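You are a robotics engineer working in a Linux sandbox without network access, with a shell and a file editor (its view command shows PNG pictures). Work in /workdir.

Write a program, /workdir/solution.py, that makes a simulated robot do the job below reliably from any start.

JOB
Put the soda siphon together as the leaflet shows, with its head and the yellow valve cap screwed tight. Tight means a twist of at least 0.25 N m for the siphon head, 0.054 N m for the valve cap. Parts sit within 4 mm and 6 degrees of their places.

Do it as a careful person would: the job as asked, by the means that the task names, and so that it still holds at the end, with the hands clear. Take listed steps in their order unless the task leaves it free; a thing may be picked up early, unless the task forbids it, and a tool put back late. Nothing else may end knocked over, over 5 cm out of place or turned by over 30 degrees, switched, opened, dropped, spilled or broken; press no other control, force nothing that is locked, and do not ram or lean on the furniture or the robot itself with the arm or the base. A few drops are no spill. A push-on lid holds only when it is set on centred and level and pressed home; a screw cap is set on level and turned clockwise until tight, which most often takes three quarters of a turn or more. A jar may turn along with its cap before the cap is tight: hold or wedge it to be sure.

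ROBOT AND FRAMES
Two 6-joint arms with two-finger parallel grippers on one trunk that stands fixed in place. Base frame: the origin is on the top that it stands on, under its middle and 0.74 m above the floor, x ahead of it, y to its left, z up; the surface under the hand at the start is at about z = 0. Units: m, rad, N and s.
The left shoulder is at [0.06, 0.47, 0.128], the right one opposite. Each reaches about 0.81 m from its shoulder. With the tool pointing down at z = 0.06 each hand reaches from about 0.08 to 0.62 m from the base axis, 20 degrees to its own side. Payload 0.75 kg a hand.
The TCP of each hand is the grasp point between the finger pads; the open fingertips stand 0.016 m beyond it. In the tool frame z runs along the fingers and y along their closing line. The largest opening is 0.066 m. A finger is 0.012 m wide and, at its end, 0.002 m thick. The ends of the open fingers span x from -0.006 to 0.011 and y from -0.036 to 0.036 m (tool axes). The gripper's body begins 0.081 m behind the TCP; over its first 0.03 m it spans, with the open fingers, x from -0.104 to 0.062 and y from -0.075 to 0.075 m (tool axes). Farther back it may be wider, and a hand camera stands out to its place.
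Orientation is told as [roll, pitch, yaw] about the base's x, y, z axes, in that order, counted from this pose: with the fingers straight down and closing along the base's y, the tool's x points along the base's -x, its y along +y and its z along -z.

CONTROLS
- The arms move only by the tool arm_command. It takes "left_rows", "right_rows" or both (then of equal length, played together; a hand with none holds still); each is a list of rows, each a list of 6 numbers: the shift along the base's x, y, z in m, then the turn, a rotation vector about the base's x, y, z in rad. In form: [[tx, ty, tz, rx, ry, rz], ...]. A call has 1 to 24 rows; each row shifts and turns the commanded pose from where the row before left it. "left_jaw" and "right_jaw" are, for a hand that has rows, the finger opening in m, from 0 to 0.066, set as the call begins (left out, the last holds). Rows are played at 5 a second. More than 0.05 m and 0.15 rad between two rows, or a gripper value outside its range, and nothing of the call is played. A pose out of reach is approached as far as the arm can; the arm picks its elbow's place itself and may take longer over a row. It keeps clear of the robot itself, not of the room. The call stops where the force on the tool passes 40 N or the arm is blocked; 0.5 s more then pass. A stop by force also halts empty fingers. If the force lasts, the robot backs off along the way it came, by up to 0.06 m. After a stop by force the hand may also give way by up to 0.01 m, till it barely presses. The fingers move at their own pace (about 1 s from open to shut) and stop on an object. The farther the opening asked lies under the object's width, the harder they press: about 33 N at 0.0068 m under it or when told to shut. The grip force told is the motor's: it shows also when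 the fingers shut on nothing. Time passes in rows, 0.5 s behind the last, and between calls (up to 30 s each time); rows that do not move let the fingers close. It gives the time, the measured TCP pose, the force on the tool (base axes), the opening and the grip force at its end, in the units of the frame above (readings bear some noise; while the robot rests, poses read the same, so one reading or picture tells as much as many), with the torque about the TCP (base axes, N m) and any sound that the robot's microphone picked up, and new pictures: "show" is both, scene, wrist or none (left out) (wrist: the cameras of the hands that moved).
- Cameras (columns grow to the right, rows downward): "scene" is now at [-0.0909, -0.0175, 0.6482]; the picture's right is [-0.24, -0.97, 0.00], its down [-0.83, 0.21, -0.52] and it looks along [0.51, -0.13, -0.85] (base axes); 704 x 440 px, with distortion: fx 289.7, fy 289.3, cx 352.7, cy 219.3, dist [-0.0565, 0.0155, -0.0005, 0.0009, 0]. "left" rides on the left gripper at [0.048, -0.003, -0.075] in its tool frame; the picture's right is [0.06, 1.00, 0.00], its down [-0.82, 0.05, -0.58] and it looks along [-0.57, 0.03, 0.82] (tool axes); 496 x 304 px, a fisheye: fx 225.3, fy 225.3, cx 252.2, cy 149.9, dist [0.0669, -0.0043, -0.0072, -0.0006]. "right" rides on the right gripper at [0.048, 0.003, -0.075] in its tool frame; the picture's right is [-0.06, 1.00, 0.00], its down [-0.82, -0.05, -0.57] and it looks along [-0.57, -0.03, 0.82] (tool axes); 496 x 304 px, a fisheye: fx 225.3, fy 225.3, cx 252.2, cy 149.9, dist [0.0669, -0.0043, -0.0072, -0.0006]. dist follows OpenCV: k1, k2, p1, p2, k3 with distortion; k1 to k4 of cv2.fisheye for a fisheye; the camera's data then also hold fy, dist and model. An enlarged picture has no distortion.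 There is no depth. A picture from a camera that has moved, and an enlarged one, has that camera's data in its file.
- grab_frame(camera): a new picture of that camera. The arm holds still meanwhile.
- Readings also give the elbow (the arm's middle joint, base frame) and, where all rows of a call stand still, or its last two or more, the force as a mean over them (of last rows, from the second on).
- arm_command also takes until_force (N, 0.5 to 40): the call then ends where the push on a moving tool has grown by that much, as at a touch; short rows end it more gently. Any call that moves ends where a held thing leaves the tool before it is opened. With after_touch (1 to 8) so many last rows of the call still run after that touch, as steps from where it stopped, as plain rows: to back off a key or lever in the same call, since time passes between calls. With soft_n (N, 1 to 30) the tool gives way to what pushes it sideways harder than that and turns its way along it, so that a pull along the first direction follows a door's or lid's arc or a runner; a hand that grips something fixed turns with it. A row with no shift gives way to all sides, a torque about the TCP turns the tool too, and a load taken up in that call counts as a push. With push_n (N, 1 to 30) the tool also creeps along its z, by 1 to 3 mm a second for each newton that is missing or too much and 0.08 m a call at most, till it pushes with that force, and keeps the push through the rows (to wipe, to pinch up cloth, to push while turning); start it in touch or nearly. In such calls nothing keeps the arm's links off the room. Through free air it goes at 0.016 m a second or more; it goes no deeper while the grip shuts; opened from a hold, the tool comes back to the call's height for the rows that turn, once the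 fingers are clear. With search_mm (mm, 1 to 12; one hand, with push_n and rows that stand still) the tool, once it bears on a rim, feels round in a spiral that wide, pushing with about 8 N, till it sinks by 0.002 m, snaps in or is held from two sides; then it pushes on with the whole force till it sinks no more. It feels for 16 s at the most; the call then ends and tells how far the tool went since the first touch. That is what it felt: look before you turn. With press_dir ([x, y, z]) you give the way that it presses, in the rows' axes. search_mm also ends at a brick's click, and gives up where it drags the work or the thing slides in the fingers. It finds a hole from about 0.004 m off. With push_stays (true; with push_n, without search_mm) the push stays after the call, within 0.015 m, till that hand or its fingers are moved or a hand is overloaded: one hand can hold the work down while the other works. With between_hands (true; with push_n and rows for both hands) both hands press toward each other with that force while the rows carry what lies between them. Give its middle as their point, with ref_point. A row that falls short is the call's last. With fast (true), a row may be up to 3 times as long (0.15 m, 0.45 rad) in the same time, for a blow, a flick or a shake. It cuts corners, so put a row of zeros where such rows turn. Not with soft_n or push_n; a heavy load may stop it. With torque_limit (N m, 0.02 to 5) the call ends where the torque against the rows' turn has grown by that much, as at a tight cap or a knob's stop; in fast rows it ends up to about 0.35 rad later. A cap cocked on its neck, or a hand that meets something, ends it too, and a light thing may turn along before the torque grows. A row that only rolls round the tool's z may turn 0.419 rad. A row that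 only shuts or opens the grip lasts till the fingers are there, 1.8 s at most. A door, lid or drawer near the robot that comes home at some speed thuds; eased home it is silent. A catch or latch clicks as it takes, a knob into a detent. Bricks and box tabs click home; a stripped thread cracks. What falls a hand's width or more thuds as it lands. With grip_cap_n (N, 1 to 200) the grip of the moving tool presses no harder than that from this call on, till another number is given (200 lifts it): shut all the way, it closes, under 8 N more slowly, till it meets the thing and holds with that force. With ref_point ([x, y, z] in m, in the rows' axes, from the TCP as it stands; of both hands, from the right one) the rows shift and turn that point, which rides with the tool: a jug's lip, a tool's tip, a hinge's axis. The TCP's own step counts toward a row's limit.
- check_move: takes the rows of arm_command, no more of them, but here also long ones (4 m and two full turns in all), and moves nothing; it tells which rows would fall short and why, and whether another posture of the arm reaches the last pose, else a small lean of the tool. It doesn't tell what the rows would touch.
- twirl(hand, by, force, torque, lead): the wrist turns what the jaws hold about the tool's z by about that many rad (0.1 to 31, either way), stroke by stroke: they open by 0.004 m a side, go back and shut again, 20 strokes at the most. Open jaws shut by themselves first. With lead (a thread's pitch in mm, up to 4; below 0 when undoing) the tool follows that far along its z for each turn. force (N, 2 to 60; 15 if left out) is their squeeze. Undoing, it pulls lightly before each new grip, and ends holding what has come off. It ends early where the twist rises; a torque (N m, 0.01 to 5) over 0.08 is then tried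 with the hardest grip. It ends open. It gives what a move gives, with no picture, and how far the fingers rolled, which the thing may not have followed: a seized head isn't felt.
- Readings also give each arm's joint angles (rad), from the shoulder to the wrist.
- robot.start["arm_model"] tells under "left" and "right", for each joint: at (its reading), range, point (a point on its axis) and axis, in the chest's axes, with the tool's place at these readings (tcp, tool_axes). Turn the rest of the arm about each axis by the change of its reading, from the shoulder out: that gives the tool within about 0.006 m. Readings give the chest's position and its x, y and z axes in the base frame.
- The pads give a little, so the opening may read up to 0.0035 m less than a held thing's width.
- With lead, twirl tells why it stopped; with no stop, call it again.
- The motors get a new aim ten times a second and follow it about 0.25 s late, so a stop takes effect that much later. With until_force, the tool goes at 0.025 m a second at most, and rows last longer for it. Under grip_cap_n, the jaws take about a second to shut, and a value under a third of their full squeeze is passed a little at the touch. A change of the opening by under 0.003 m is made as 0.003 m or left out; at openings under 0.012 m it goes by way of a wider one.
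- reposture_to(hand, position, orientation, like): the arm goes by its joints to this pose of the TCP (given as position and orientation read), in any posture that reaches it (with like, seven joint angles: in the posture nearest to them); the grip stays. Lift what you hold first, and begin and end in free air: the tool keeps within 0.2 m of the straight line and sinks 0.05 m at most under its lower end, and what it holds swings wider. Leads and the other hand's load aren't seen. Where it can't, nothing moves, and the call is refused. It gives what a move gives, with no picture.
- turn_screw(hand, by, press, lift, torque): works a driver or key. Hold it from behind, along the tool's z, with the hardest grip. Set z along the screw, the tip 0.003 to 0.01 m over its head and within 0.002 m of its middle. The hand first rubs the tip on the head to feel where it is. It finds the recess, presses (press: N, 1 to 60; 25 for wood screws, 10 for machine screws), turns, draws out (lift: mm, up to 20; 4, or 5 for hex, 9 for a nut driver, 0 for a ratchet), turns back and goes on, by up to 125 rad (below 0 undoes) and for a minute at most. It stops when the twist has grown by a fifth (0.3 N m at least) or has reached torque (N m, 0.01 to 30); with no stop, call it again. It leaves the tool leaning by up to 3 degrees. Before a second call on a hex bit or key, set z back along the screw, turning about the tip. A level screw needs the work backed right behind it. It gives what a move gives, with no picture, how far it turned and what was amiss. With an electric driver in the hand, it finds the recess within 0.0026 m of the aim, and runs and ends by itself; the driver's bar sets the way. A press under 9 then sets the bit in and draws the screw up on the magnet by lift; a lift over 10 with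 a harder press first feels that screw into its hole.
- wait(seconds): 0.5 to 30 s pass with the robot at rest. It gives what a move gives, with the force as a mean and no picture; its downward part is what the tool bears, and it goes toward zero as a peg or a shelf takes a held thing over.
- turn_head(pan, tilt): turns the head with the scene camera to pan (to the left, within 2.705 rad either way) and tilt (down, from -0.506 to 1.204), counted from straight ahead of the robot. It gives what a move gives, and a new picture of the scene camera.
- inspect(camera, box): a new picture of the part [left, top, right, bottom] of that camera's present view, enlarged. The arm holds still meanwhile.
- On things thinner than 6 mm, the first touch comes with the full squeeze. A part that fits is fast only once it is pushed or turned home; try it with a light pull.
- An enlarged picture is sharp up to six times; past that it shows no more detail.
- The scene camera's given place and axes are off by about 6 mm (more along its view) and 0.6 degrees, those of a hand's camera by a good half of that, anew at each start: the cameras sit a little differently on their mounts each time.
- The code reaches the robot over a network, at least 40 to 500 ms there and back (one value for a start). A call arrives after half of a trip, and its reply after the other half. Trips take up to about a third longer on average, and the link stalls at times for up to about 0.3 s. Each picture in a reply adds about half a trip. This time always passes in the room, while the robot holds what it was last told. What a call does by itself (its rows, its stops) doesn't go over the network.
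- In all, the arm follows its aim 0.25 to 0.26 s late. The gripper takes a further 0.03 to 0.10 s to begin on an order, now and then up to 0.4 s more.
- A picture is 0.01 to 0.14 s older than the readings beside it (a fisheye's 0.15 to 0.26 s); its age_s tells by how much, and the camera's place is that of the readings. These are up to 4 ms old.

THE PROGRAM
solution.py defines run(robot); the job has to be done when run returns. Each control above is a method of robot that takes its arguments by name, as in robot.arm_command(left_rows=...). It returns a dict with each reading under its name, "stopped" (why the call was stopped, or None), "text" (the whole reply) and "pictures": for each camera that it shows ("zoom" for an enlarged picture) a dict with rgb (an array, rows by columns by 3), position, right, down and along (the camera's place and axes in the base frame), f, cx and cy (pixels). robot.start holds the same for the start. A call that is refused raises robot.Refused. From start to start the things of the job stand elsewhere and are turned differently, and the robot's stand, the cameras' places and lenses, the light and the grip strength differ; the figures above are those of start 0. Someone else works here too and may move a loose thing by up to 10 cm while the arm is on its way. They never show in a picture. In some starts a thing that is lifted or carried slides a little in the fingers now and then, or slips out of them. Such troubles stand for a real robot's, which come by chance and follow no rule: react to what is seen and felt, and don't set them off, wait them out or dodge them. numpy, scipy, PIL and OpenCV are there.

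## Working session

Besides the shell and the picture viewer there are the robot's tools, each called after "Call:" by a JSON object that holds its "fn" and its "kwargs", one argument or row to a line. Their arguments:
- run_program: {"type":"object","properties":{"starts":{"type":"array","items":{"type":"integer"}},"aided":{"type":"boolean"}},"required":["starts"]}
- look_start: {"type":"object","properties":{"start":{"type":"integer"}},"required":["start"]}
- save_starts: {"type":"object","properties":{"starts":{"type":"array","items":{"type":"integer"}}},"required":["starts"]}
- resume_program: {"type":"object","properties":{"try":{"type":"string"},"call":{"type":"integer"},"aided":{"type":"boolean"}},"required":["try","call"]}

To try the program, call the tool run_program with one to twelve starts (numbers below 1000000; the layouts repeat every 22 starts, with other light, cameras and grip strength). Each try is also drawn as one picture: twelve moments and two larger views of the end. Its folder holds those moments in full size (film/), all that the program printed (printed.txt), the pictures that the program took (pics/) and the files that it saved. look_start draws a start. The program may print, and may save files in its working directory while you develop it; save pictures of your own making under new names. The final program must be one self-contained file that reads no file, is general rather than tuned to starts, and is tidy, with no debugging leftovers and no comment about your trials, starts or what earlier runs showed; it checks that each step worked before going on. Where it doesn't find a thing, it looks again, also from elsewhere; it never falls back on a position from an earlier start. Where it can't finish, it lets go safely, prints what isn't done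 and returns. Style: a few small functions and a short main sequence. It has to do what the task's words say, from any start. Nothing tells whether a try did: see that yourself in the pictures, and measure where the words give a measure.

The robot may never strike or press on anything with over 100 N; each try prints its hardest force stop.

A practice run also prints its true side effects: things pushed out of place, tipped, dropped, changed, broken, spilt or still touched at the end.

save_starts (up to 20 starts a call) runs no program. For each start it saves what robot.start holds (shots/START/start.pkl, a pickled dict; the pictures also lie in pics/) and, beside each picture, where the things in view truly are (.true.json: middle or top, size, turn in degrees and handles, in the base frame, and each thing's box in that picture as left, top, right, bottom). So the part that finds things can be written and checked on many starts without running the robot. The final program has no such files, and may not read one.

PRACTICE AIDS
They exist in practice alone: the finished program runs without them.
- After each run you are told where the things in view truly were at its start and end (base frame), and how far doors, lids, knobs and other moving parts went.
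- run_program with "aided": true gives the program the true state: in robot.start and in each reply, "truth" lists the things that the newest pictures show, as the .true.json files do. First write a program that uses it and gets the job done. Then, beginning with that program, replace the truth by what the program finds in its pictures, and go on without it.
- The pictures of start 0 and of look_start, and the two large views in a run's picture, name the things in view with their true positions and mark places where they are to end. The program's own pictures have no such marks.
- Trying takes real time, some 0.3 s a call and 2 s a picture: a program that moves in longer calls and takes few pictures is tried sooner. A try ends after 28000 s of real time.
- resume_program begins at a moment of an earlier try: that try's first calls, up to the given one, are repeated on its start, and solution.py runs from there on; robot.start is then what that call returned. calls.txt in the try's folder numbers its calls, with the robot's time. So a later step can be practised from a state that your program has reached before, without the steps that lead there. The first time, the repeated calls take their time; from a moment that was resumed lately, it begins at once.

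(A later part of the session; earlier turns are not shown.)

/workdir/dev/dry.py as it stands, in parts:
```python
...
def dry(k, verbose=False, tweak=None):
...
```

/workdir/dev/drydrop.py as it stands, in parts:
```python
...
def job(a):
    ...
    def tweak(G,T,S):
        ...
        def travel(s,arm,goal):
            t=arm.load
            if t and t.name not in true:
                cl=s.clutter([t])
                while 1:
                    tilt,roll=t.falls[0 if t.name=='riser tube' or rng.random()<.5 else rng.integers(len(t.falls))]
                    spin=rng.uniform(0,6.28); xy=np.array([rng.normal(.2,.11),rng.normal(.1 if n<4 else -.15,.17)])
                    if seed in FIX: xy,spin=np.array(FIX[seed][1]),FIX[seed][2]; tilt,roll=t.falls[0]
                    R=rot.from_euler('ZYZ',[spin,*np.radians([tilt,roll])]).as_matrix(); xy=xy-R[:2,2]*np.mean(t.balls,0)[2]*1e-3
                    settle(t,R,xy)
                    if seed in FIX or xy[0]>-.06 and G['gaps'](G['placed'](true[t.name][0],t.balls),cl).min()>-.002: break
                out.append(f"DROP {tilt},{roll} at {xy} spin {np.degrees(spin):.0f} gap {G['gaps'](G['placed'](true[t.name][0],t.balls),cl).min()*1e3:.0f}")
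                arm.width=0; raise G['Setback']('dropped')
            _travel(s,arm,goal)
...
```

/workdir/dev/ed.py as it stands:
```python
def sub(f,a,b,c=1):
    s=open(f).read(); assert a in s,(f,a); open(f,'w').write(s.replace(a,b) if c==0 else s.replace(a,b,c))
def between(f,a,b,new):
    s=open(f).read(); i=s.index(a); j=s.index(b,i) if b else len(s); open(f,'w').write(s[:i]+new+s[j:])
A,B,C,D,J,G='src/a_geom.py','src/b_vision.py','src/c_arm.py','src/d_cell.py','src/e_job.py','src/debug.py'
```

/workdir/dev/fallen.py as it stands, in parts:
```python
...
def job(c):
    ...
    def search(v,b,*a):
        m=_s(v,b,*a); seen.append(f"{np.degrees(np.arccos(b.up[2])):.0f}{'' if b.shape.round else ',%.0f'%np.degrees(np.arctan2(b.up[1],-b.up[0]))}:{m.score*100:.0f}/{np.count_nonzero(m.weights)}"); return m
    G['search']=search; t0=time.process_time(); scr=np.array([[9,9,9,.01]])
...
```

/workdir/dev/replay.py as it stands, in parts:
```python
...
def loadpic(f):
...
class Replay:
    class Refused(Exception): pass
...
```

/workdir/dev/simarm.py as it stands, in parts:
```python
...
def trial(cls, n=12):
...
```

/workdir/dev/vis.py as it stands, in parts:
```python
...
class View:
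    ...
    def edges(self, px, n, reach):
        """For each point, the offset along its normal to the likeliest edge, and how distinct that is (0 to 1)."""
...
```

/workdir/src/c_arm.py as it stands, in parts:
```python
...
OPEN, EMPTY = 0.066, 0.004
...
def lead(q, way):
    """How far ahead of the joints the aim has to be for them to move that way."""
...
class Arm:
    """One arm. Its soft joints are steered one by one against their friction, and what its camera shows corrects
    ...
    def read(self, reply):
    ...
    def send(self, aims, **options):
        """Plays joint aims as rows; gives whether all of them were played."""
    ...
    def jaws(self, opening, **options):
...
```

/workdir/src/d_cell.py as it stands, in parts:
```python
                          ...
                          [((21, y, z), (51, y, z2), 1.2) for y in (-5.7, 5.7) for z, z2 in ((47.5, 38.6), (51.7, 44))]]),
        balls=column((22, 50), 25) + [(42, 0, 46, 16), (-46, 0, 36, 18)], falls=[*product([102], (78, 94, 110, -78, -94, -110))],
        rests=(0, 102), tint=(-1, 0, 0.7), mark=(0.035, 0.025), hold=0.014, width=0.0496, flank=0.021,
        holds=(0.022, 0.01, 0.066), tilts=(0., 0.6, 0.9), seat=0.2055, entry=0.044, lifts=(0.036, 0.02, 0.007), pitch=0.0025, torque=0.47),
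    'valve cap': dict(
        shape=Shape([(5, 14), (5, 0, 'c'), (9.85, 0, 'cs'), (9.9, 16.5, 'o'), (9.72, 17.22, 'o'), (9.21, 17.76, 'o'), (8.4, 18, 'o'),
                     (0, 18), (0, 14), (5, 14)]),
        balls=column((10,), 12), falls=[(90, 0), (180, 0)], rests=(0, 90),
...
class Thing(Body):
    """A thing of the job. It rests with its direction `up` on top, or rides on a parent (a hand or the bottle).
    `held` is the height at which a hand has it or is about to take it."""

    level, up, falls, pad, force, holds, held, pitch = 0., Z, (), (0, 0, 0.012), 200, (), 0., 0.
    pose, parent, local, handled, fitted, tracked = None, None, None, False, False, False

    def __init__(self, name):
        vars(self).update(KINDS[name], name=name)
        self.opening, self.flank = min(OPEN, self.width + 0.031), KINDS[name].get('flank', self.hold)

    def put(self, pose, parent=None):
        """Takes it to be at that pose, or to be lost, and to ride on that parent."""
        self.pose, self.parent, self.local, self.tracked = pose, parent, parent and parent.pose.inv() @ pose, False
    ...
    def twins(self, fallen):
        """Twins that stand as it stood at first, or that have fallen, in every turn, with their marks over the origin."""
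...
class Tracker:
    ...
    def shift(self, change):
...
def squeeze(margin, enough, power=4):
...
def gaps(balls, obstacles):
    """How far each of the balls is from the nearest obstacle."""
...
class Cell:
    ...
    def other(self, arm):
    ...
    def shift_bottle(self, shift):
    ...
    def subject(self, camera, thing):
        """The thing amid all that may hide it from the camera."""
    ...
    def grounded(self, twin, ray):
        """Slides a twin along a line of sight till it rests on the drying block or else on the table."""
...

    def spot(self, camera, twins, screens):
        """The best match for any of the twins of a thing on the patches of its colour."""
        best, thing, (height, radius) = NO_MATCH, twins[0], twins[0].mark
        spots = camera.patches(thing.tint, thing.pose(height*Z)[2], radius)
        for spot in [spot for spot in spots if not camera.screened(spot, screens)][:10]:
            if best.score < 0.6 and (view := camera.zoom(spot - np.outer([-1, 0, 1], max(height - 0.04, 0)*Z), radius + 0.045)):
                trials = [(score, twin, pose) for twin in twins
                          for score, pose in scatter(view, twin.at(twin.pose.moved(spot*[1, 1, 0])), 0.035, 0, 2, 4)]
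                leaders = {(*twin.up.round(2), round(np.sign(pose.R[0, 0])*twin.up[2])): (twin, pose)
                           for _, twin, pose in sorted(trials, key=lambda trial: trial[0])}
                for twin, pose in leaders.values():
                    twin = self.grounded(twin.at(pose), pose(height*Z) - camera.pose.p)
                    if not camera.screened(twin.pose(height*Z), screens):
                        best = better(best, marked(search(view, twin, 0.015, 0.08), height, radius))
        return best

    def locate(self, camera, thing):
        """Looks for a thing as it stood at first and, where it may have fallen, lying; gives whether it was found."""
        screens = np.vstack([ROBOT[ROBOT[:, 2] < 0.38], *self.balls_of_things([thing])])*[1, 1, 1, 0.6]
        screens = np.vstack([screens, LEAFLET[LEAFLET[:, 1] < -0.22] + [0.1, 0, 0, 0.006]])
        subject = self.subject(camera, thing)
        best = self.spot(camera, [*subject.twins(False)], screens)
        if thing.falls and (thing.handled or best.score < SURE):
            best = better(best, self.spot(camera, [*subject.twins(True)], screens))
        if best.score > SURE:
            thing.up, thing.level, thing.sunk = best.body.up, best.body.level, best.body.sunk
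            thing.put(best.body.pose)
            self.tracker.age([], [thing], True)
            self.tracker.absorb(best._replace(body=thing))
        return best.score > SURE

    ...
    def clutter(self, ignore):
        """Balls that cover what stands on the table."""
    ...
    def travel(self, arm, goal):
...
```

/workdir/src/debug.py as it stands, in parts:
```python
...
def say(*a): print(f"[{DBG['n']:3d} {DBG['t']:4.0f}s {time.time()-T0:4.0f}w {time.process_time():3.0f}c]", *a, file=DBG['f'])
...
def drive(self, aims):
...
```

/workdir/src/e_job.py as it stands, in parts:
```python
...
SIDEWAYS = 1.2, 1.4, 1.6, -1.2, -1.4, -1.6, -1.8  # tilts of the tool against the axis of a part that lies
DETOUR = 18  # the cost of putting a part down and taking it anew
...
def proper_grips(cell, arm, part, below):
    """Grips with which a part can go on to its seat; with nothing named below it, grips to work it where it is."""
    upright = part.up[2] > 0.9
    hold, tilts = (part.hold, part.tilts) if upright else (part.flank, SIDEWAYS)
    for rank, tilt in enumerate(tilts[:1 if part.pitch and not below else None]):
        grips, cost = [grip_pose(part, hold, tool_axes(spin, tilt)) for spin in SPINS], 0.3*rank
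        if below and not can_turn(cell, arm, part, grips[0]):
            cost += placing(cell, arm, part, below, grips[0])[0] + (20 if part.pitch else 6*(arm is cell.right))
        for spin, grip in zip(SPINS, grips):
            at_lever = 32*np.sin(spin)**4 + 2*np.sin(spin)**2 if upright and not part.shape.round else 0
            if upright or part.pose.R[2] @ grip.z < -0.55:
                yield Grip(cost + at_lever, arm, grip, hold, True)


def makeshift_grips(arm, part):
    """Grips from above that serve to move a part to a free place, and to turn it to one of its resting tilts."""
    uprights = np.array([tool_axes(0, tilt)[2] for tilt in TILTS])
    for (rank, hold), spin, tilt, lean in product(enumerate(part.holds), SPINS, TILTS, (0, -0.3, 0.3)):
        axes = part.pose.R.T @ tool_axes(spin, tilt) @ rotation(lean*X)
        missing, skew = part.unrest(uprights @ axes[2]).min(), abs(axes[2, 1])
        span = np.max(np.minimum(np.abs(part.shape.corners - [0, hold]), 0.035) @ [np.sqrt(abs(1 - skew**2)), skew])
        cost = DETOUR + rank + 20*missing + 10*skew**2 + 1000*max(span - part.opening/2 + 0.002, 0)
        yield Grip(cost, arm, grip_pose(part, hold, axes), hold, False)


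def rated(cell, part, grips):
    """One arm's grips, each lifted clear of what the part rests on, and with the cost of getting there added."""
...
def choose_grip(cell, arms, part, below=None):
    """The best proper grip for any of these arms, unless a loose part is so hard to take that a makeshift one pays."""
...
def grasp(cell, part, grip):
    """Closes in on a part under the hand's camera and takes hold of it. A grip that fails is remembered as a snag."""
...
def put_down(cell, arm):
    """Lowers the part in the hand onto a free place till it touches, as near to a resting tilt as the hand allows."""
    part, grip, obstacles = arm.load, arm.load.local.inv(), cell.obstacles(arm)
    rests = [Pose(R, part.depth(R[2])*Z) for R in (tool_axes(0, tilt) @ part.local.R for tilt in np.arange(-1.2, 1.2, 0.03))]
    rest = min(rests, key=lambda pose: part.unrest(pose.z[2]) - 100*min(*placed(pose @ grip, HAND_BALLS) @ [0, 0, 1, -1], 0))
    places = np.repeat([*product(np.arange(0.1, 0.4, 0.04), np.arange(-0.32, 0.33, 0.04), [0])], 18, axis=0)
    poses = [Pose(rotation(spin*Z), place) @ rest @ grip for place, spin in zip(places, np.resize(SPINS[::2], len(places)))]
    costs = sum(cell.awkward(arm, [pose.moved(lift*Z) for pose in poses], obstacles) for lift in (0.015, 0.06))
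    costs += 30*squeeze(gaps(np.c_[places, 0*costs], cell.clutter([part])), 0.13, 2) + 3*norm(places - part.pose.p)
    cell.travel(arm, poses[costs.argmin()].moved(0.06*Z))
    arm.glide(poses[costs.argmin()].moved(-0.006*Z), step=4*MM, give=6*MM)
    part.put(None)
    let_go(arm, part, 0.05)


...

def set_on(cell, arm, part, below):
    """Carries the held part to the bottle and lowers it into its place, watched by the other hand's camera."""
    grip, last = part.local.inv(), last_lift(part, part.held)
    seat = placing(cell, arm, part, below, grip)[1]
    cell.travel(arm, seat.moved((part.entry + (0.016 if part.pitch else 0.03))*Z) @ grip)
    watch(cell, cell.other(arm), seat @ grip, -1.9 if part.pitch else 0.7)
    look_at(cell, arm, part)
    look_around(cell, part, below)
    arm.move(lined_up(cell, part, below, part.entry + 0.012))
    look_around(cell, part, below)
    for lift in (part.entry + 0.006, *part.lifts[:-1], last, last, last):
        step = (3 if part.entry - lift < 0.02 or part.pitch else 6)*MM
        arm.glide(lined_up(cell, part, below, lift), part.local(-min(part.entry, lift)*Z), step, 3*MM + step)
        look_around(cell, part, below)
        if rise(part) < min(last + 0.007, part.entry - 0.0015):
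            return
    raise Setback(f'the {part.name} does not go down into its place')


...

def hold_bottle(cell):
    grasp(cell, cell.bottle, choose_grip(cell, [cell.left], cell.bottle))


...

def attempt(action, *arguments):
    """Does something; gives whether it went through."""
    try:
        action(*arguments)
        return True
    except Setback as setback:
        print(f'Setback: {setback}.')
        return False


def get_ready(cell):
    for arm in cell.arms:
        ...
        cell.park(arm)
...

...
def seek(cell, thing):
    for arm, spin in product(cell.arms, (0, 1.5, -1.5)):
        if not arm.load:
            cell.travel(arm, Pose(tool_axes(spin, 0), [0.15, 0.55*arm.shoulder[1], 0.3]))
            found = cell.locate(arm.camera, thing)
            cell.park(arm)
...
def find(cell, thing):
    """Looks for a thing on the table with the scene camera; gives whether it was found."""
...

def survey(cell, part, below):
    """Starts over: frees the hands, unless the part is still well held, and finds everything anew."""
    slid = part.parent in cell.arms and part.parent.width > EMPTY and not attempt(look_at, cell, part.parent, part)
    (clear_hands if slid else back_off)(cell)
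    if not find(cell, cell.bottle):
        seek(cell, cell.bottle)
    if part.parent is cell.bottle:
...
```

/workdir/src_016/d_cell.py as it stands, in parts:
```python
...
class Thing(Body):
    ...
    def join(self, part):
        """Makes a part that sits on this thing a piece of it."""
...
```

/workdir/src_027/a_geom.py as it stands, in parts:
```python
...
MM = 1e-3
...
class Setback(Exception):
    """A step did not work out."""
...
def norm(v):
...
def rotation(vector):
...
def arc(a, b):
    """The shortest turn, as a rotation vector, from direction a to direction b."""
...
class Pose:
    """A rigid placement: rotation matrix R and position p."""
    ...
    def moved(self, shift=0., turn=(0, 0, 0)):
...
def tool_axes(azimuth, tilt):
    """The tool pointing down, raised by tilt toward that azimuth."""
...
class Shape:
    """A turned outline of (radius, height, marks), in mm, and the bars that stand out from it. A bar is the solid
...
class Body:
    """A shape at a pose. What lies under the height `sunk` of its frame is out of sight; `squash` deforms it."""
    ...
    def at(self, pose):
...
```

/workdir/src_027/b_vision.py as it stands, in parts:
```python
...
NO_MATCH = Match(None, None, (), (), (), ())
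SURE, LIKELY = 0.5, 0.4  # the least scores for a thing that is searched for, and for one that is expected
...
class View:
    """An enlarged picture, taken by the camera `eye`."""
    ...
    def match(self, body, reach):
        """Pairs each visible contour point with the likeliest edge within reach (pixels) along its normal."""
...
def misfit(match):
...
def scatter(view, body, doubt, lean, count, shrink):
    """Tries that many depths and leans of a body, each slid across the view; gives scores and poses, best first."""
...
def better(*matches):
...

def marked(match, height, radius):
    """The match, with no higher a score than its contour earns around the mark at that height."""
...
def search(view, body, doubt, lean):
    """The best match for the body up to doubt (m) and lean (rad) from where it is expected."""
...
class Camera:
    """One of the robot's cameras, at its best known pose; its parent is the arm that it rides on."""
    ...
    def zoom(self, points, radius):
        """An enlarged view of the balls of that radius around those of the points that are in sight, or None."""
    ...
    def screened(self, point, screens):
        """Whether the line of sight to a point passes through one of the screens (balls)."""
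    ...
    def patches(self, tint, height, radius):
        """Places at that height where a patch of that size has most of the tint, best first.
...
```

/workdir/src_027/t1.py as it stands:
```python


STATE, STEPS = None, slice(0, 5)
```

View /workdir/v/m.png

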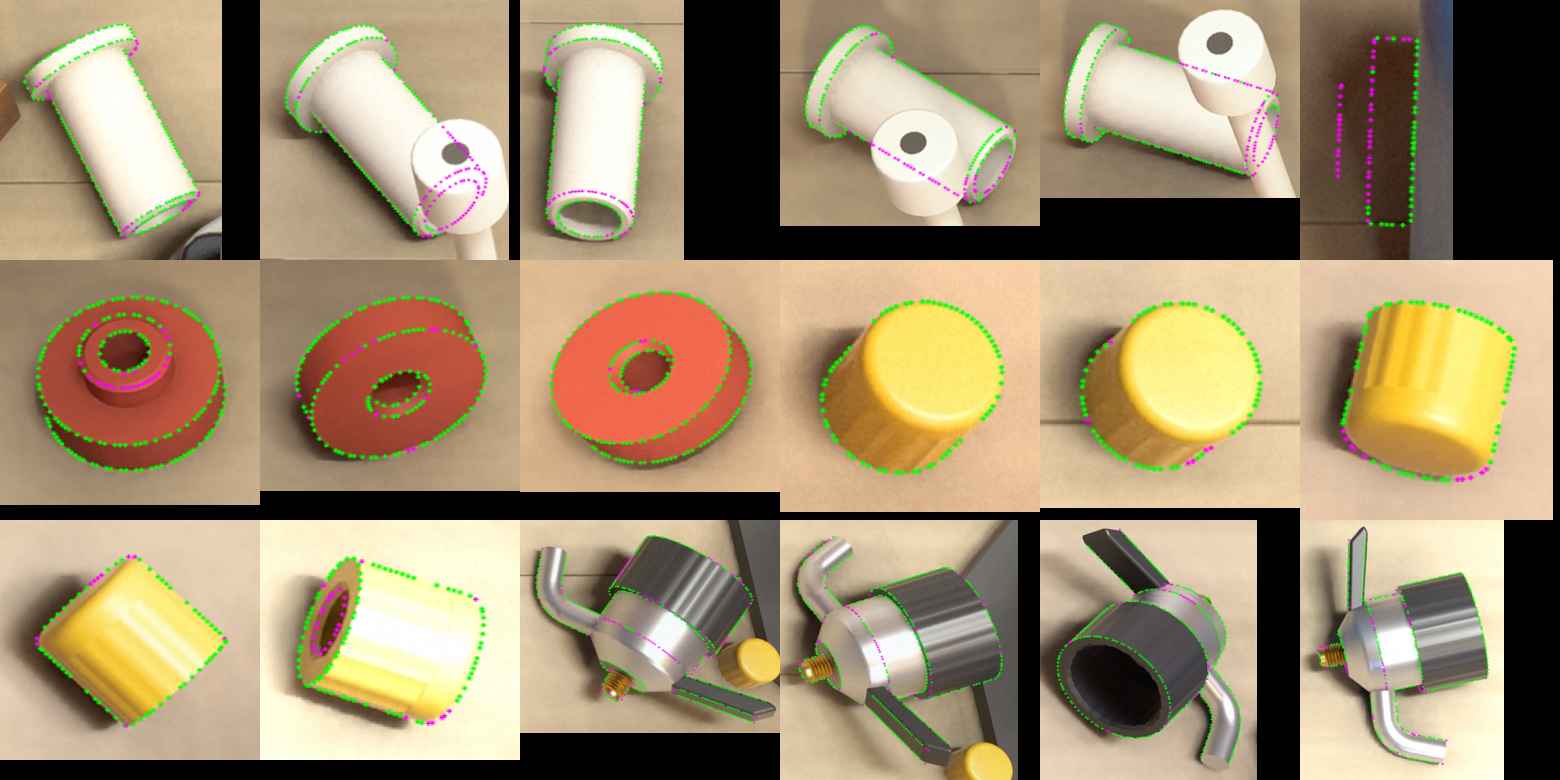

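```bash
cd /workdir; cat > /tmp/hole.py <<'E'
import sys; sys.path.insert(0,'/workdir/dev')
from replay import *
exec(''.join(open('/workdir/src/'+f).read() for f in ('a_geom.py','b_vision.py','c_arm.py','d_cell.py')))
R=Replay('/workdir/runs/028_start402')
def shape(r): return Shape([(r, 14), (r, 0, 'c'), (9.85, 0, 'cs'), (9.9, 16.5, 'o'), (9.72, 17.22, 'o'), (9.21, 17.76, 'o'), (8.4, 18, 'o'),(0, 18), (0, 14), (r, 14)])
for n in (777,786,798):
    p=loadpic(R.pics[n-1]); cam=Camera(None,'right',p); v=View(p,cam); z=np.array([-.37,-.93,0]); 
    pose=Pose(rotation(arc(Z,z)),np.array([.133,-.349,.01])-.009*z)
    m=search(v,Body(shape(5.5),pose),.015,.1); b=m.body; out=[]
    for r in np.arange(4.4,6.6,.2):
        mm=v.match(Body(shape(r),b.pose),2); k=norm(mm.points)<.007; out.append(f"{r:.1f}:{np.mean((np.abs(misfit(mm))<1)[k]*mm.weights[k]):.2f}")
    print(n,round(m.score,2),*out)
E
python3 /tmp/hole.py
```

```text
777 0.68 4.4:0.07 4.6:0.06 4.8:0.06 5.0:0.03 5.2:0.00 5.4:0.01 5.6:0.00 5.8:0.15 6.0:0.67 6.2:0.84 6.4:0.75
786 0.71 4.4:0.12 4.6:0.09 4.8:0.04 5.0:0.04 5.2:0.03 5.4:0.00 5.6:0.05 5.8:0.08 6.0:0.19 6.2:0.77 6.4:0.59
798 0.7 4.4:0.20 4.6:0.12 4.8:0.09 5.0:0.03 5.2:0.06 5.4:0.03 5.6:0.05 5.8:0.12 6.0:0.26 6.2:0.66 6.4:0.42
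```

```bash
cd /workdir; cp -r src src_028; python3 - <<'E'
exec(open('dev/ed.py').read())
sub(D,"Shape([(5, 14), (5, 0, 'c'), (9.85, 0, 'cs'), (9.9, 16.5, 'o'), (9.72, 17.22, 'o'), (9.21, 17.76, 'o'), (8.4, 18, 'o'),\n                     (0, 18), (0, 14), (5, 14)])",
 "Shape([(5, 14), (5, 1.2), (6.2, 0, 'c'), (9.85, 0, 'cs'), (9.9, 16.5, 'o'), (9.72, 17.22, 'o'), (9.21, 17.76, 'o'),\n                     (8.4, 18, 'o'), (0, 18), (0, 14), (5, 14)])")
sub(D," falls=[*product([102], (78, 94, 110, -78, -94, -110))],\n        rests=(0, 102),",
 "\n        falls=[*product([102], (78, 94, 110, -78, -94, -110)), *product([130], (90, 112, -90, -112)), (54, 0), (151, 0), (155, 180)],\n        rests=(0, 102),")
sub(B,"def marked(",'''def richer(*matches):
    """Of matches for a thing in quite different poses, the one that best accounts for the picture's edges."""
    return max(matches, key=lambda match: match.score*np.count_nonzero(match.weights)**0.5)


def marked(''')
between(D,"    def spot(","    def locate(",'''    def guesses(self, view, twins, spot):
        """The likeliest ways for any of the twins of a thing to rest around a spot, no two of them much alike."""
        trials = [(score, twin.at(pose)) for twin in twins
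                  for score, pose in scatter(view, twin.at(twin.pose.moved(spot*[1, 1, 0])), 0.035, 0, 2, 4)]
        leaders = []
        for _, twin in sorted(trials, key=lambda trial: -trial[0]):
            if len(leaders) < 7 and all(norm(twin.up - other.up) > 0.05 or norm((twin.pose - other.pose)[3:]) > 2 for other in leaders):
                leaders.append(twin)
        return [self.grounded(twin, twin.pose(twin.mark[0]*Z) - view.eye.pose.p) for twin in leaders]

    def spot(self, camera, twins, screens):
        """The best match for any of the twins of a thing on the patches of its colour."""
        best, thing, (height, radius) = NO_MATCH, twins[0], twins[0].mark
        spots = camera.patches(thing.tint, thing.pose(height*Z)[2], radius)
        for spot in [spot for spot in spots if not camera.screened(spot, screens)][:10]:
            if best.score < 0.6 and (view := camera.zoom(spot - np.outer([-1, 0, 1], max(height - 0.04, 0)*Z), radius + 0.045)):
                for twin in self.guesses(view, twins, spot):
                    if not camera.screened(twin.pose(height*Z), screens):
                        best = richer(best, marked(search(view, twin, 0.015, 0.08), height, radius))
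        return best

''')
sub(D,"best = better(best, self.spot(camera, [*subject.twins(True)], screens))","best = richer(best, self.spot(camera, [*subject.twins(True)], screens))")
E
sed -i 's/np.arccos(b.up\[2\])/np.arccos(.9999*b.up[2])/' dev/fallen.py
export OMP_NUM_THREADS=1 OPENBLAS_NUM_THREADS=1; python3 dev/fallen.py head cap sealing 2>&1 | cut -c1-260
```

```text
022_start26@493 head d23 12s => 0.66 z[-0.75  0.63 -0.19] | 1,180:17/100 1,180:14/72 102,110:65/321 102,94:66/330 102,78:65/332 102,-78:42/231 102,-94:38/218 102,-110:35/209 130,112:21/152
022_start26@576 head d25 11s => 0.76 z[-0.25  0.95 -0.2 ] | 1,180:19/103 1,180:20/125 102,110:76/351 102,94:75/352 102,78:47/260 102,-110:21/94 102,-78:40/244 102,-94:42/247 155,180:15/62
028_start400@458 head d15 11s => 0.85 z[ 0.63 -0.76 -0.19] | 1,180:25/143 1,180:19/108 102,110:85/317 102,94:51/264 102,-78:52/252 102,-94:45/255 102,78:47/255 102,-110:44/253 130,112:27/108
028_start402@434 head d18 12s => 0.74 z[-0.15  0.97 -0.21] | 1,180:18/89 1,180:17/97 102,-110:63/239 102,-94:74/249 102,-78:71/240 102,110:40/171 102,78:48/192 102,94:50/191 130,-112:28/141
028_start403@508 head d2 12s => 0.68 z[0.7  0.32 0.64] | 1,180:13/62 1,180:18/78 54,0:68/204 130,90:20/80 130,112:19/69 102,94:21/92 130,-90:19/84 151,0:21/72 102,-94:26/96
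028_start401@417 head d24 12s => 0.48 z[ 0.45  0.21 -0.87] | 1,180:17/82 1,180:19/88 151,0:48/231 155,180:26/126 130,112:20/79 130,-112:14/70 130,90:15/67 130,-90:16/68 130,90:19/93
028_start403@366 head d7 10s => 0.83 z[-0.01 -0.    1.  ] | 1,180:83/313 1,180:63/262 155,180:33/72 151,0:34/75 155,180:24/75 151,0:23/62 130,90:19/80 54,0:24/75 130,-90:18/101
026_start233@363 head d15 10s => 0.85 z[ 0. -0.  1.] | 1,180:85/370 1,180:51/294 130,112:34/115 130,90:33/119 130,-112:22/76 155,180:22/72 130,-90:29/94 151,-0:20/81 155,180:14/48
027_start300@715 cap d1 1s => 0.80 z[-0.94  0.35  0.03] | 1:20/26 90:80/59 90:56/71 179:13/29
028_start400@813 cap d12 1s => 0.78 z[ 0.77  0.64 -0.  ] | 1:12/22 90:78/58 90:71/62 179:27/46
028_start402@772 cap d12 1s => 0.88 z[-0.37 -0.93  0.03] | 1:11/23 90:72/57 90:88/110 179:26/45
022_start24@568 cap d12 1s => 0.99 z[-0.03  0.01  1.  ] | 1:99/65 90:28/33 179:55/77 90:29/43
026_start221@846 cap d14 1s => 0.85 z[-0.01  0.01  1.  ] | 1:85/59 90:36/36 179:59/74 90:26/40
025_start45@895 sealing d25 2s => 0.32 z[-0.04 -1.   -0.01] | 1:12/39 90:32/39 90:18/34 1:4/19 179:6/25
025_start47@349 sealing d8 2s => 0.76 z[-0.01 -0.   -1.  ] | 1:39/85 179:76/157 1:58/118 90:37/59 90:36/74
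025_start47@443 sealing d3 2s => 0.84 z[-0.92 -0.4   0.  ] | 1:35/70 90:84/136 90:58/103 1:38/74 179:29/62
027_start328@271 sealing d6 2s => 0.94 z[-0. -0.  1.] | 1:73/180 1:94/178 90:55/108 179:54/136 90:43/101
```

```bash
cd /workdir; python3 - <<'E'
exec(open('dev/ed.py').read())
sub(D,"(54, 0), (151, 0)","(52, 0), (151, 0)")
sub(D,"    pose, parent, local, handled, fitted, tracked = None, None, None, False, False, False","    pose, parent, local, handled, fitted, tracked, misses = None, None, None, False, False, False, 0")
sub(J,"""    upright = part.up[2] > 0.9
    hold, tilts = (part.hold, part.tilts) if upright else (part.flank, SIDEWAYS)""","""    upright = part.up[2] > 0.9
    hold, tilts = (part.hold, part.tilts) if part.up[2] > 0.5 else (part.flank, SIDEWAYS)""")
sub(J,"if upright and not part.shape.round else 0","if hold == part.hold and not part.shape.round else 0")
sub(J,"def set_on(",'''def check_way_up(cell, part):
    """Tells from above which way up a part is held: as it lay, its two ends may have looked alike."""
    poses = part.pose, part.pose @ Pose(rotation(np.pi*X), part.shape.height*Z)
    view, subject = cell.scene.zoom(part.pose([0*Z]), 0.04), cell.subject(cell.scene, part)
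    if view and richer(*(search(view, subject.at(pose), 3*MM, 0.04) for pose in poses)).body.pose.z[2] < 0:
        part.put(poses[1], part.parent)
        part.held = part.shape.height - part.held


def set_on(''')
sub(J,"""            return
    raise Setback(f'the {part.name} does not go down into its place')""","""            return
    if part.up[2] < 0.9:
        check_way_up(cell, part)
    raise Setback(f'the {part.name} does not go down into its place')""")
sub(J,"""        if not arm.load:
            cell.travel(arm, Pose(tool_axes(spin, 0)""","""        if not arm.load:
            arm.jaws(OPEN)
            cell.travel(arm, Pose(tool_axes(spin, 0)""")
between(J,"def survey(","    if not find(cell, cell.bottle)",'''def survey(cell, part, below):
    """Starts over: finds everything anew and frees the hands, unless the part is well held and has had but few misses."""
    held = part.parent in cell.arms and part.parent.width > EMPTY
    part.misses = part.misses + 1 if held else 0
    (clear_hands if held and (part.misses > 3 or not attempt(look_at, cell, part.parent, part)) else back_off)(cell)
''')
E
grep -n "richer(\*" src/e_job.py
```

```text
213:    if view and richer(*(search(view, subject.at(pose), 3*MM, 0.04) for pose in poses)).body.pose.z[2] < 0:
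```

```bash
cd /workdir; python3 - <<'E'
exec(open('dev/ed.py').read())
between(J,"def check_way_up(","def set_on(",'''def check_way_up(cell, part):
    """Tells from above which way up a part is held: as it lay, its two ends may have looked alike."""
    flipped = part.pose @ Pose(rotation(np.pi*X), part.shape.height*Z)
    if view := cell.scene.zoom(part.pose([0*Z]), 0.04):
        same, other = (search(view, cell.subject(cell.scene, part).at(pose), 3*MM, 0.04) for pose in (part.pose, flipped))
        if other.score > SURE and richer(same, other) is other:
            part.put(flipped, part.parent)
            part.held = part.shape.height - part.held


''')
between(J,"def attempt(","def get_ready(",'''def attempt(action, cell, *arguments):
    """Does something; gives whether it went through."""
    try:
        action(cell, *arguments)
        return True
    except (Setback, cell.robot.Refused) as setback:
        print(f'Setback: {setback}.')
        return False


''')
E
tail -n +60 dev/drydrop.py; grep -n "Refused\|class " dev/dry.py dev/simarm.py | head
```

```text
        G['survey']=survey
    try: s=dry.dry(k,tweak=tweak)
    except Exception:
        import traceback; s=traceback.format_exc()[-700:]
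    s=s.replace("Setback: ","").replace("'dropped.', ","").replace(' has to be taken anew.','').replace("'the ","'")
    return f'#{seed} '+', '.join(out[1:13])+'\n   '+s[:600]
if __name__=='__main__':
    with Pool(2) as p:
        for s in p.imap(job,[(int(n),int(a)) for n in sys.argv[1] for a in sys.argv[2:]]): print(s,flush=True)
dev/dry.py:20:    class R:
dev/simarm.py:2:class Sim:
```

```bash
cd /workdir; sed -n 18,30p dev/dry.py | cut -c1-170; python3 - <<'E'
exec(open('dev/ed.py').read())
sub('dev/dry.py',"    class R:\n","    class R:\n        class Refused(Exception): pass\n")
sub('dev/drydrop.py',"tilt,roll=t.falls[0 if t.name=='riser tube' or rng.random()<.5 else rng.integers(len(t.falls))]","tilt,roll=t.falls[0 if t.name=='riser tube' or rng.random()<.5 else rng.integers(len(t.falls))]\n                    if 2000<=seed<3000: tilt,roll=t.falls[6+seed%7]")
sub(G,"def attempt(action, *arguments):","def attempt(action, *arguments):")
E
export OMP_NUM_THREADS=1 OPENBLAS_NUM_THREADS=1; timeout 570 python3 dev/drydrop.py 4 2006 2013 2020 2027 2007 2014 2008 2015 2002 2003 2004 2005 2>&1 | cut -c1-330
```

```text
        t=json.load(open(f)); t=t['things'] if isinstance(t,dict) else t; T.update({x['name']:x for x in t})
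    T['bottle']=T['siphon bottle']; T.setdefault('drying block',dict(T['sealing ring']))
    class R:
        def turn_head(s,**k): return start
        def wait(s,**k): return start
    R.start=start
    S=dict(cell=None,res={},t=0,strokes=0)
    G['lead']=lambda q,w: np.zeros(6)
    HAND=np.vstack([box((-22,22),(-75,75),(-72,-108)),box((-28,28),(-28,28),(-81,-230)),box((-104,-40),(-23,23),(-81,-125)),box((35,62),(-9,9),(-70,-100))])*1e-3
    F=g.FINGER.astype(float); F=np.vstack([F[i]+(F[j]-F[i])*s for i in range(len(F)) for j in range(i) for s in (0,.25,.5,.75,1)])*1e-3
    def pts(arm):
        fr=arm.frames(arm.q); f=F+[0,arm.width/2,0]
        P=[fr[5](np.vstack([HAND,f,f*[1,-1,1]])), fr[2](box((-28,28),(-28,28),(0,-300))*1e-3), fr[0](g.rotation(arm.q[1]*g.Y).dot(box((-25,45),(-45,45),(50,320)).T).T*1e-
#2006 DROP 52,0 at [ 0.04 -0.22] spin 21 gap 101, r0@0.6, r3@0.0
   13: t209 cpu 44 route 31 bottle moved [-40. -60.] ['dropped.'] head:36/139/291
#2013 DROP 52,0 at [ 0.39 -0.06] spin 304 gap 57, l20M22, PUT [ 0.38 -0.    0.02] tilt 103 off 51, l1@-1.8, r4@-0.0
   1: t240 cpu 51 route 33 bottle moved [ 0. -0.] ['siphon head'] head:93/141/296
#2020 DROP 52,0 at [ 0.21 -0.08] spin 96 gap 5, l29M66, l20M22, PUT [ 0.34  0.04 -0.  ] tilt 3 off 3, l19M22, PUT [ 0.34  0.04 -0.01] tilt 0 off 0, l19M22, PUT [ 0.34  0.04 -0.01] tilt 0 off 0, l19M22, PUT [ 0.34  0.04 -0.01] tilt 0 off 0, l19M22, PUT [ 0.34  0.04 -0.01] tilt 0 off 0
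   16: t394 cpu 122 route 72 bottle moved [  -5. -140.] ['siphon head', 'siphon head', 'siphon head', 'siphon head', 'siphon head', 'siphon head', 'siphon head', 'siphon head', 'siphon head', 'Not fitted: siphon head, valve cap'] head:235/57/85
      head l travel<travel<grasp head -2
      head l jaws<let_go<let_go head -5
      head l let_go<let_go<make_room head -12
      head l jaws<grasp<fetch head -2
#2027 DROP 52,0 at [0.15 0.04] spin 234 gap 9, l20M22, l20M22, PUT [ 0.38 -0.    0.02] tilt 102 off 51, l0@-1.8, r3@-0.0
   19: t260 cpu 55 route 35 bottle moved [ -5. -45.] ['siphon head'] head:105/139/310
#2007 DROP 151,0 at [ 0.44 -0.27] spin 179 gap 47, r52M10, PUT [ 0.1  -0.2   0.03] tilt 109 off 42, r1@-1.8, r5@-0.0
   6: t246 cpu 53 route 33 bottle moved [0. 0.] ['siphon head'] head:130/201/421
      head r travel<travel<grasp leaflet -14
      head r grasp<fetch<start_thread leaflet -52
      head r jaws<clamp<clamp leaflet -52
      head r fetch<start_thread<screw leaflet -49
      head r travel<travel<put_down leaflet -83
#2014 r2@0.0, DROP 151,0 at [ 0.23 -0.02] spin 15 gap 29, l1@-1.8, l1@-1.8, r3@-0.0
   20: t248 cpu 47 route 31 bottle moved [-35. -15.] ['dropped.'] head:64/186/292
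#2008 DROP 155,180 at [ 0.2  -0.34] spin 66 gap -0, r20M10, PUT [0.26 0.16 0.02] tilt 103 off 53, l1@-1.8, r4@-0.0
   16: t230 cpu 49 route 32 bottle moved [-0.  0.] ['siphon head'] head:126/165/281
#2015 DROP 155,180 at [ 0.38 -0.21] spin 196 gap 12, r121M10, PUT [ 0.1  -0.16  0.02] tilt 102 off 30, r1@-1.2, r3@0.0
   21: t269 cpu 56 route 36 bottle moved [ -5. -55.] ['siphon head'] head:129/190/382
      head r travel<travel<grasp leaflet -51
      head r grasp<fetch<start_thread leaflet -63
      head r jaws<clamp<clamp leaflet -63
      head r fetch<start_thread<screw leaflet -59
      head r travel<travel<put_down leaflet -73
#2002 DROP 130,90 at [0.32 0.06] spin 224 gap 45, l5@-1.8, r5@0.0
   2: t190 cpu 37 route 25 bottle moved [0. 0.] ['dropped.'] head:54/151/288
#2003 DROP 130,112 at [ 0.35 -0.02] spin 21 gap 73, l3@1.6, r4@0.0
   15: t193 cpu 37 route 25 bottle moved [0. 0.] ['dropped.'] head:55/157/283
#2004 DROP 130,-90 at [ 0.13 -0.05] spin 144 gap 9, l13@-1.8, l6@-1.8, r3@0.0
   13: t267 cpu 48 route 31 bottle moved [-40. -60.] ['dropped.'] head:59/172/289
      head l jaws<let_go<let_go mast -30
      head l let_go<let_go<make_room mast -33
      head l make_room<screw mast -30
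      head l travel<travel<park mast -32
#2005 DROP 130,-112 at [ 0.11 -0.23] spin 220 gap 75, r1@-1.4, r4@0.0
   12: t196 cpu 38 route 25 bottle moved [-0. -0.] ['dropped.'] head:59/147/287
```

```bash
cd /workdir; python3 - <<'E'
exec(open('dev/ed.py').read())
sub(D,"    pose, parent, local, handled, fitted, tracked, misses = None, None, None, False, False, False, 0","    pose, parent, local, handled, fitted, tracked, misses, detours = None, None, None, False, False, False, 0, 0")
sub(J,"cost = DETOUR + rank + 20*missing","cost = DETOUR*(1 + part.detours) + rank + 20*missing")
sub(J,'''    """Lowers the part in the hand onto a free place till it touches, as near to a resting tilt as the hand allows."""''',
'''    """Lowers the part in the hand onto a free place till it touches, as near to a resting tilt as the hand allows:
    the first time close by, after that toward the other arm."""''')
sub(J,"""    costs += 30*squeeze(gaps(np.c_[places, 0*costs], cell.clutter([part])), 0.13, 2) + 3*norm(places - part.pose.p)
""","""    costs += 30*squeeze(gaps(np.c_[places, 0*costs], cell.clutter([part])), 0.13, 2)
    costs += 15*norm(places - cell.other(arm).shoulder) if part.detours else 3*norm(places - part.pose.p)
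    part.detours += 1
""")
sub(J,'''def hold_bottle(cell):
    grasp(cell, cell.bottle, choose_grip(cell, [cell.left], cell.bottle))
''','''def hold_bottle(cell, shift=0*Z):
    """Takes the bottle's neck in the left hand, in a way that also suits after that shift."""
    grips = [*proper_grips(cell, cell.left, cell.bottle, None)]
    for way in shift, -shift:
        cell.shift_bottle(way)
        grips = rated(cell, cell.bottle, grips)
    grasp(cell, cell.bottle, min(grips, key=lambda grip: grip.cost))
''')
sub(J,"""    hold_bottle(cell)
    start = arm.pose""","""    hold_bottle(cell, shift)
    start = arm.pose""")
E
export OMP_NUM_THREADS=1 OPENBLAS_NUM_THREADS=1; timeout 570 python3 dev/drydrop.py 4 2020 2004 2013 2027 2034 2041 2048 2055 2>&1 | cut -c1-330
```

```text
#2020 DROP 52,0 at [ 0.21 -0.08] spin 96 gap 5, l29M66, r20M22, PUT [0.3  0.12 0.02] tilt 101 off 49, r1@-0.0
   16: t238 cpu 52 route 32 bottle moved [  -5. -140.] ['siphon head'] head:106/120/282
      head r travel<travel<set_on ring -3
      head r travel<travel<set_on tube -1
#2004 DROP 130,-90 at [ 0.13 -0.05] spin 144 gap 9, l13@-1.8, l6@-1.8, r3@0.0
   13: t260 cpu 48 route 31 bottle moved [-40. -60.] ['dropped.'] head:59/172/289
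#2013 DROP 52,0 at [ 0.39 -0.06] spin 304 gap 57, l20M22, PUT [ 0.38 -0.    0.02] tilt 103 off 51, l1@-1.8, r4@-0.0
   1: t240 cpu 49 route 32 bottle moved [ 0. -0.] ['siphon head'] head:93/141/296
#2027 DROP 52,0 at [0.15 0.04] spin 234 gap 9, l20M22, l20M22, PUT [ 0.38 -0.    0.02] tilt 102 off 51, l0@-1.8, r3@-0.0
   19: t258 cpu 53 route 34 bottle moved [ -5. -45.] ['siphon head'] head:105/139/310
#2034 DROP 52,0 at [0.38 0.27] spin 161 gap 165, l0@0.6, r3@0.0
   21: t230 cpu 44 route 30 bottle moved [ -5. -55.] ['dropped.'] head:60/121/290
#2041 DROP 52,0 at [ 0.07 -0.26] spin 46 gap 52, r19M22, PUT [0.3  0.12 0.02] tilt 102 off 52, l0@-1.8, r3@0.0
   5: t249 cpu 50 route 32 bottle moved [0. 0.] ['siphon head'] head:131/158/303
#2048 DROP 52,0 at [ 0.21 -0.17] spin 176 gap 11, r26M22, r2@0.6, r3@-0.0
   0: t230 cpu 50 route 34 bottle moved [-30.  25.] ['dropped.'] head:47/138/293
#2055 DROP 52,0 at [ 0.2  -0.34] spin 257 gap 12, r22M22, PUT [ 0.1  -0.24  0.02] tilt 102 off 49, r1@-1.2, r3@-0.0
   8: t223 cpu 51 route 33 bottle moved [-0. -0.] ['siphon head'] head:93/132/282
```

```bash
cd /workdir; python3 - <<'E'
exec(open('dev/ed.py').read())
sub(J,"+ (20 if part.pitch else 6*(arm is cell.right))","+ (20*upright if part.pitch else 6*(arm is cell.right))")
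open('src/t3.py','w').write('''

DROP = {'siphon head': 2, 'valve cap': 2}
_follow0 = Arm.follow
def follow0(self, path):
    part = self.load
    if part and DROP.get(part.name) and len(path) > 12:
        DROP[part.name] -= 1
        rng = np.random.default_rng(int(1e4*sum(self.robot.start['right_position'])) % 1000 + len(part.name) + 1000*DROP[part.name])
        n = int(min(len(path)*0.7, rng.uniform(5, 21)))
        aims = [q - self.offset + lead(q, 0) for q in path]
        self.drive(aims[:n])
        self.send(aims[n:n + 2], **{self.side + '_jaw': min(OPEN, self.width + 0.012)})
        self.jaws(0.)
        say('FORCED DROP', part.name, (part.pose.p*1e3).round(0))
        raise Setback('forced drop')
    _follow0(self, path)
Arm.follow = follow0
''')
open('src/t1.py','w').write('\n\nSTATE, STEPS = None, slice(3, 5)\n')
E
export OMP_NUM_THREADS=1 OPENBLAS_NUM_THREADS=1; timeout 570 python3 dev/drydrop.py 4 2013 2027 2041 2055 2>&1 | cut -c1-330;  ./build.sh src/e_job.py src/t1.py src/t3.py src/debug.py
```

```text
#2013 DROP 52,0 at [ 0.39 -0.06] spin 304 gap 57, l20M22, PUT [ 0.38 -0.    0.02] tilt 103 off 51, l1@-1.8, r4@-0.0
   1: t240 cpu 50 route 32 bottle moved [ 0. -0.] ['siphon head'] head:93/141/296
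#2027 DROP 52,0 at [0.15 0.04] spin 234 gap 9, l13@0.9, l7@0.9, r3@0.0
   19: t215 cpu 41 route 27 bottle moved [ -5. -45.] ['dropped.'] head:33/156/289
#2041 DROP 52,0 at [ 0.07 -0.26] spin 46 gap 52, r7@0.9, r3@0.0
   5: t188 cpu 37 route 25 bottle moved [0. 0.] ['dropped.'] head:36/146/291
#2055 DROP 52,0 at [ 0.2  -0.34] spin 257 gap 12, r13@0.9, r3@-0.0
   8: t192 cpu 38 route 25 bottle moved [0. 0.] ['dropped.'] head:41/138/296
1682 solution.py
```

Call:
{"fn": "run_program", "kwargs": {
  "starts": [404,405,406,407]
}}

```text
start 404: the program ran to its end; ended at 1678 s after 407 calls; force stops 0; side effects: siphon head on the floor; picture: runs/029_start404/film.png
truly, at the start (base frame, m): siphon bottle middle [0.122, -0.07, 0.111], turned -63.0 degrees; neck sleeve middle [0.183, 0.194, 0.034], turned -113.0 degrees; sealing ring middle [0.156, 0.13, 0.035], turned -113.0 degrees; riser tube middle [0.128, 0.066, 0.108], turned -113.0 degrees; siphon head middle [0.031, -0.217, 0.036], turned -61.0 degrees; valve cap middle [-0.013, -0.309, 0.009], turned -82.0 degrees; leaflet middle [0.322, -0.354, 0.133], turned -85.0 degrees
truly, at the end (base frame, m): siphon bottle middle [0.122, -0.07, 0.111], turned -63.0 degrees; neck sleeve middle [0.183, 0.194, 0.034], turned -113.0 degrees; sealing ring middle [0.156, 0.13, 0.035], turned -113.0 degrees; riser tube middle [0.128, 0.066, 0.108], turned -113.0 degrees; siphon head middle [-0.169, 0.197, -0.717], turned -143.0 degrees; valve cap middle [-0.013, -0.309, 0.009], turned -82.0 degrees; leaflet middle [0.322, -0.354, 0.133], turned -85.0 degrees; drying block middle [0.156, 0.13, 0.017], turned -113.0 degrees
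Setback: forced drop.
Setback: the siphon head is nowhere to be seen.
Setback: the siphon head is nowhere to be seen.
Not fitted: neck sleeve, sealing ring, riser tube, siphon head, valve cap

start 405: the program ran to its end; ended at 1708 s after 873 calls; force stops 0; side effects: none; picture: runs/029_start405/film.png
truly, at the start (base frame, m): siphon bottle middle [0.165, -0.108, 0.111], turned -108.0 degrees; neck sleeve middle [0.248, 0.162, 0.034], turned -102.0 degrees; sealing ring middle [0.233, 0.093, 0.035], turned -102.0 degrees; riser tube middle [0.218, 0.025, 0.108], turned -102.0 degrees; siphon head middle [0.138, -0.254, 0.036], turned -87.0 degrees; valve cap middle [0.073, -0.32, 0.009], turned -97.0 degrees; leaflet middle [0.389, -0.307, 0.133], turned -91.0 degrees
truly, at the end (base frame, m): siphon bottle middle [0.161, -0.108, 0.111], turned -105.0 degrees; neck sleeve middle [0.248, 0.162, 0.034], turned -102.0 degrees; sealing ring middle [0.233, 0.093, 0.035], turned -102.0 degrees; riser tube middle [0.218, 0.025, 0.108], turned -102.0 degrees; siphon head middle [0.162, -0.11, 0.241], turned 34.0 degrees; valve cap middle [0.161, -0.108, 0.275], turned 179.0 degrees; leaflet middle [0.396, -0.306, 0.133], turned -91.0 degrees; drying block middle [0.233, 0.093, 0.017], turned -102.0 degrees
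Setback: forced drop.
Setback: the siphon head is not where it was seen.
Setback: forced drop.
Setback: the siphon head has to be taken anew.
Setback: forced drop.
Setback: forced drop.

start 406: the program ran to its end; ended at 2079 s after 496 calls; force stops 0; side effects: siphon head on the floor; picture: runs/029_start406/film.png
truly, at the start (base frame, m): siphon bottle middle [0.137, -0.098, 0.111], turned -84.0 degrees; neck sleeve middle [0.142, 0.174, 0.034], turned -82.0 degrees; sealing ring middle [0.152, 0.104, 0.035], turned -82.0 degrees; riser tube middle [0.162, 0.035, 0.108], turned -82.0 degrees; siphon head middle [0.021, -0.239, 0.036], turned -62.0 degrees; valve cap middle [0.199, -0.371, 0.009], turned -101.0 degrees; leaflet middle [0.36, -0.336, 0.133], turned -79.0 degrees
truly, at the end (base frame, m): siphon bottle middle [0.137, -0.098, 0.111], turned -84.0 degrees; neck sleeve middle [0.142, 0.174, 0.034], turned -82.0 degrees; sealing ring middle [0.152, 0.104, 0.035], turned -82.0 degrees; riser tube middle [0.162, 0.035, 0.108], turned -82.0 degrees; valve cap middle [0.199, -0.371, 0.009], turned -101.0 degrees; leaflet middle [0.36, -0.336, 0.133], turned -79.0 degrees
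Setback: forced drop.
Setback: the siphon head is nowhere to be seen.
Setback: the siphon head is not where it was seen.
Setback: the siphon head is nowhere to be seen.
Not fitted: neck sleeve, sealing ring, riser tube, siphon head, valve cap

start 407: the program ran to its end; ended at 2069 s after 1165 calls; force stops 0; side effects: none; picture: runs/029_start407/film.png
truly, at the start (base frame, m): siphon bottle middle [0.194, -0.068, 0.111], turned -94.0 degrees; neck sleeve middle [0.075, 0.234, 0.034], turned -88.0 degrees; sealing ring middle [0.077, 0.164, 0.035], turned -88.0 degrees; riser tube middle [0.079, 0.095, 0.108], turned -88.0 degrees; siphon head middle [0.132, -0.255, 0.036], turned -63.0 degrees; valve cap middle [0.015, -0.207, 0.009], turned -67.0 degrees; leaflet middle [0.394, -0.335, 0.133], turned -92.0 degrees
truly, at the end (base frame, m): siphon bottle middle [0.164, -0.066, 0.111], turned -122.0 degrees; neck sleeve middle [0.075, 0.234, 0.034], turned -88.0 degrees; sealing ring middle [0.077, 0.164, 0.035], turned -88.0 degrees; riser tube middle [0.079, 0.095, 0.108], turned -88.0 degrees; siphon head middle [0.165, -0.065, 0.241], turned 103.0 degrees; valve cap middle [0.164, -0.066, 0.275], turned 133.0 degrees; leaflet middle [0.394, -0.335, 0.133], turned -92.0 degrees; drying block middle [0.077, 0.164, 0.017], turned -88.0 degrees
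Setback: forced drop.
Setback: the right arm was stopped (stopped in row 7 (right hand): the held thing left the tool; the commanded pose is now the measured one).
Setback: the siphon head is not seen in its place.
Setback: forced drop.
Setback: forced drop.
Setback: the valve cap has to be taken anew.
```

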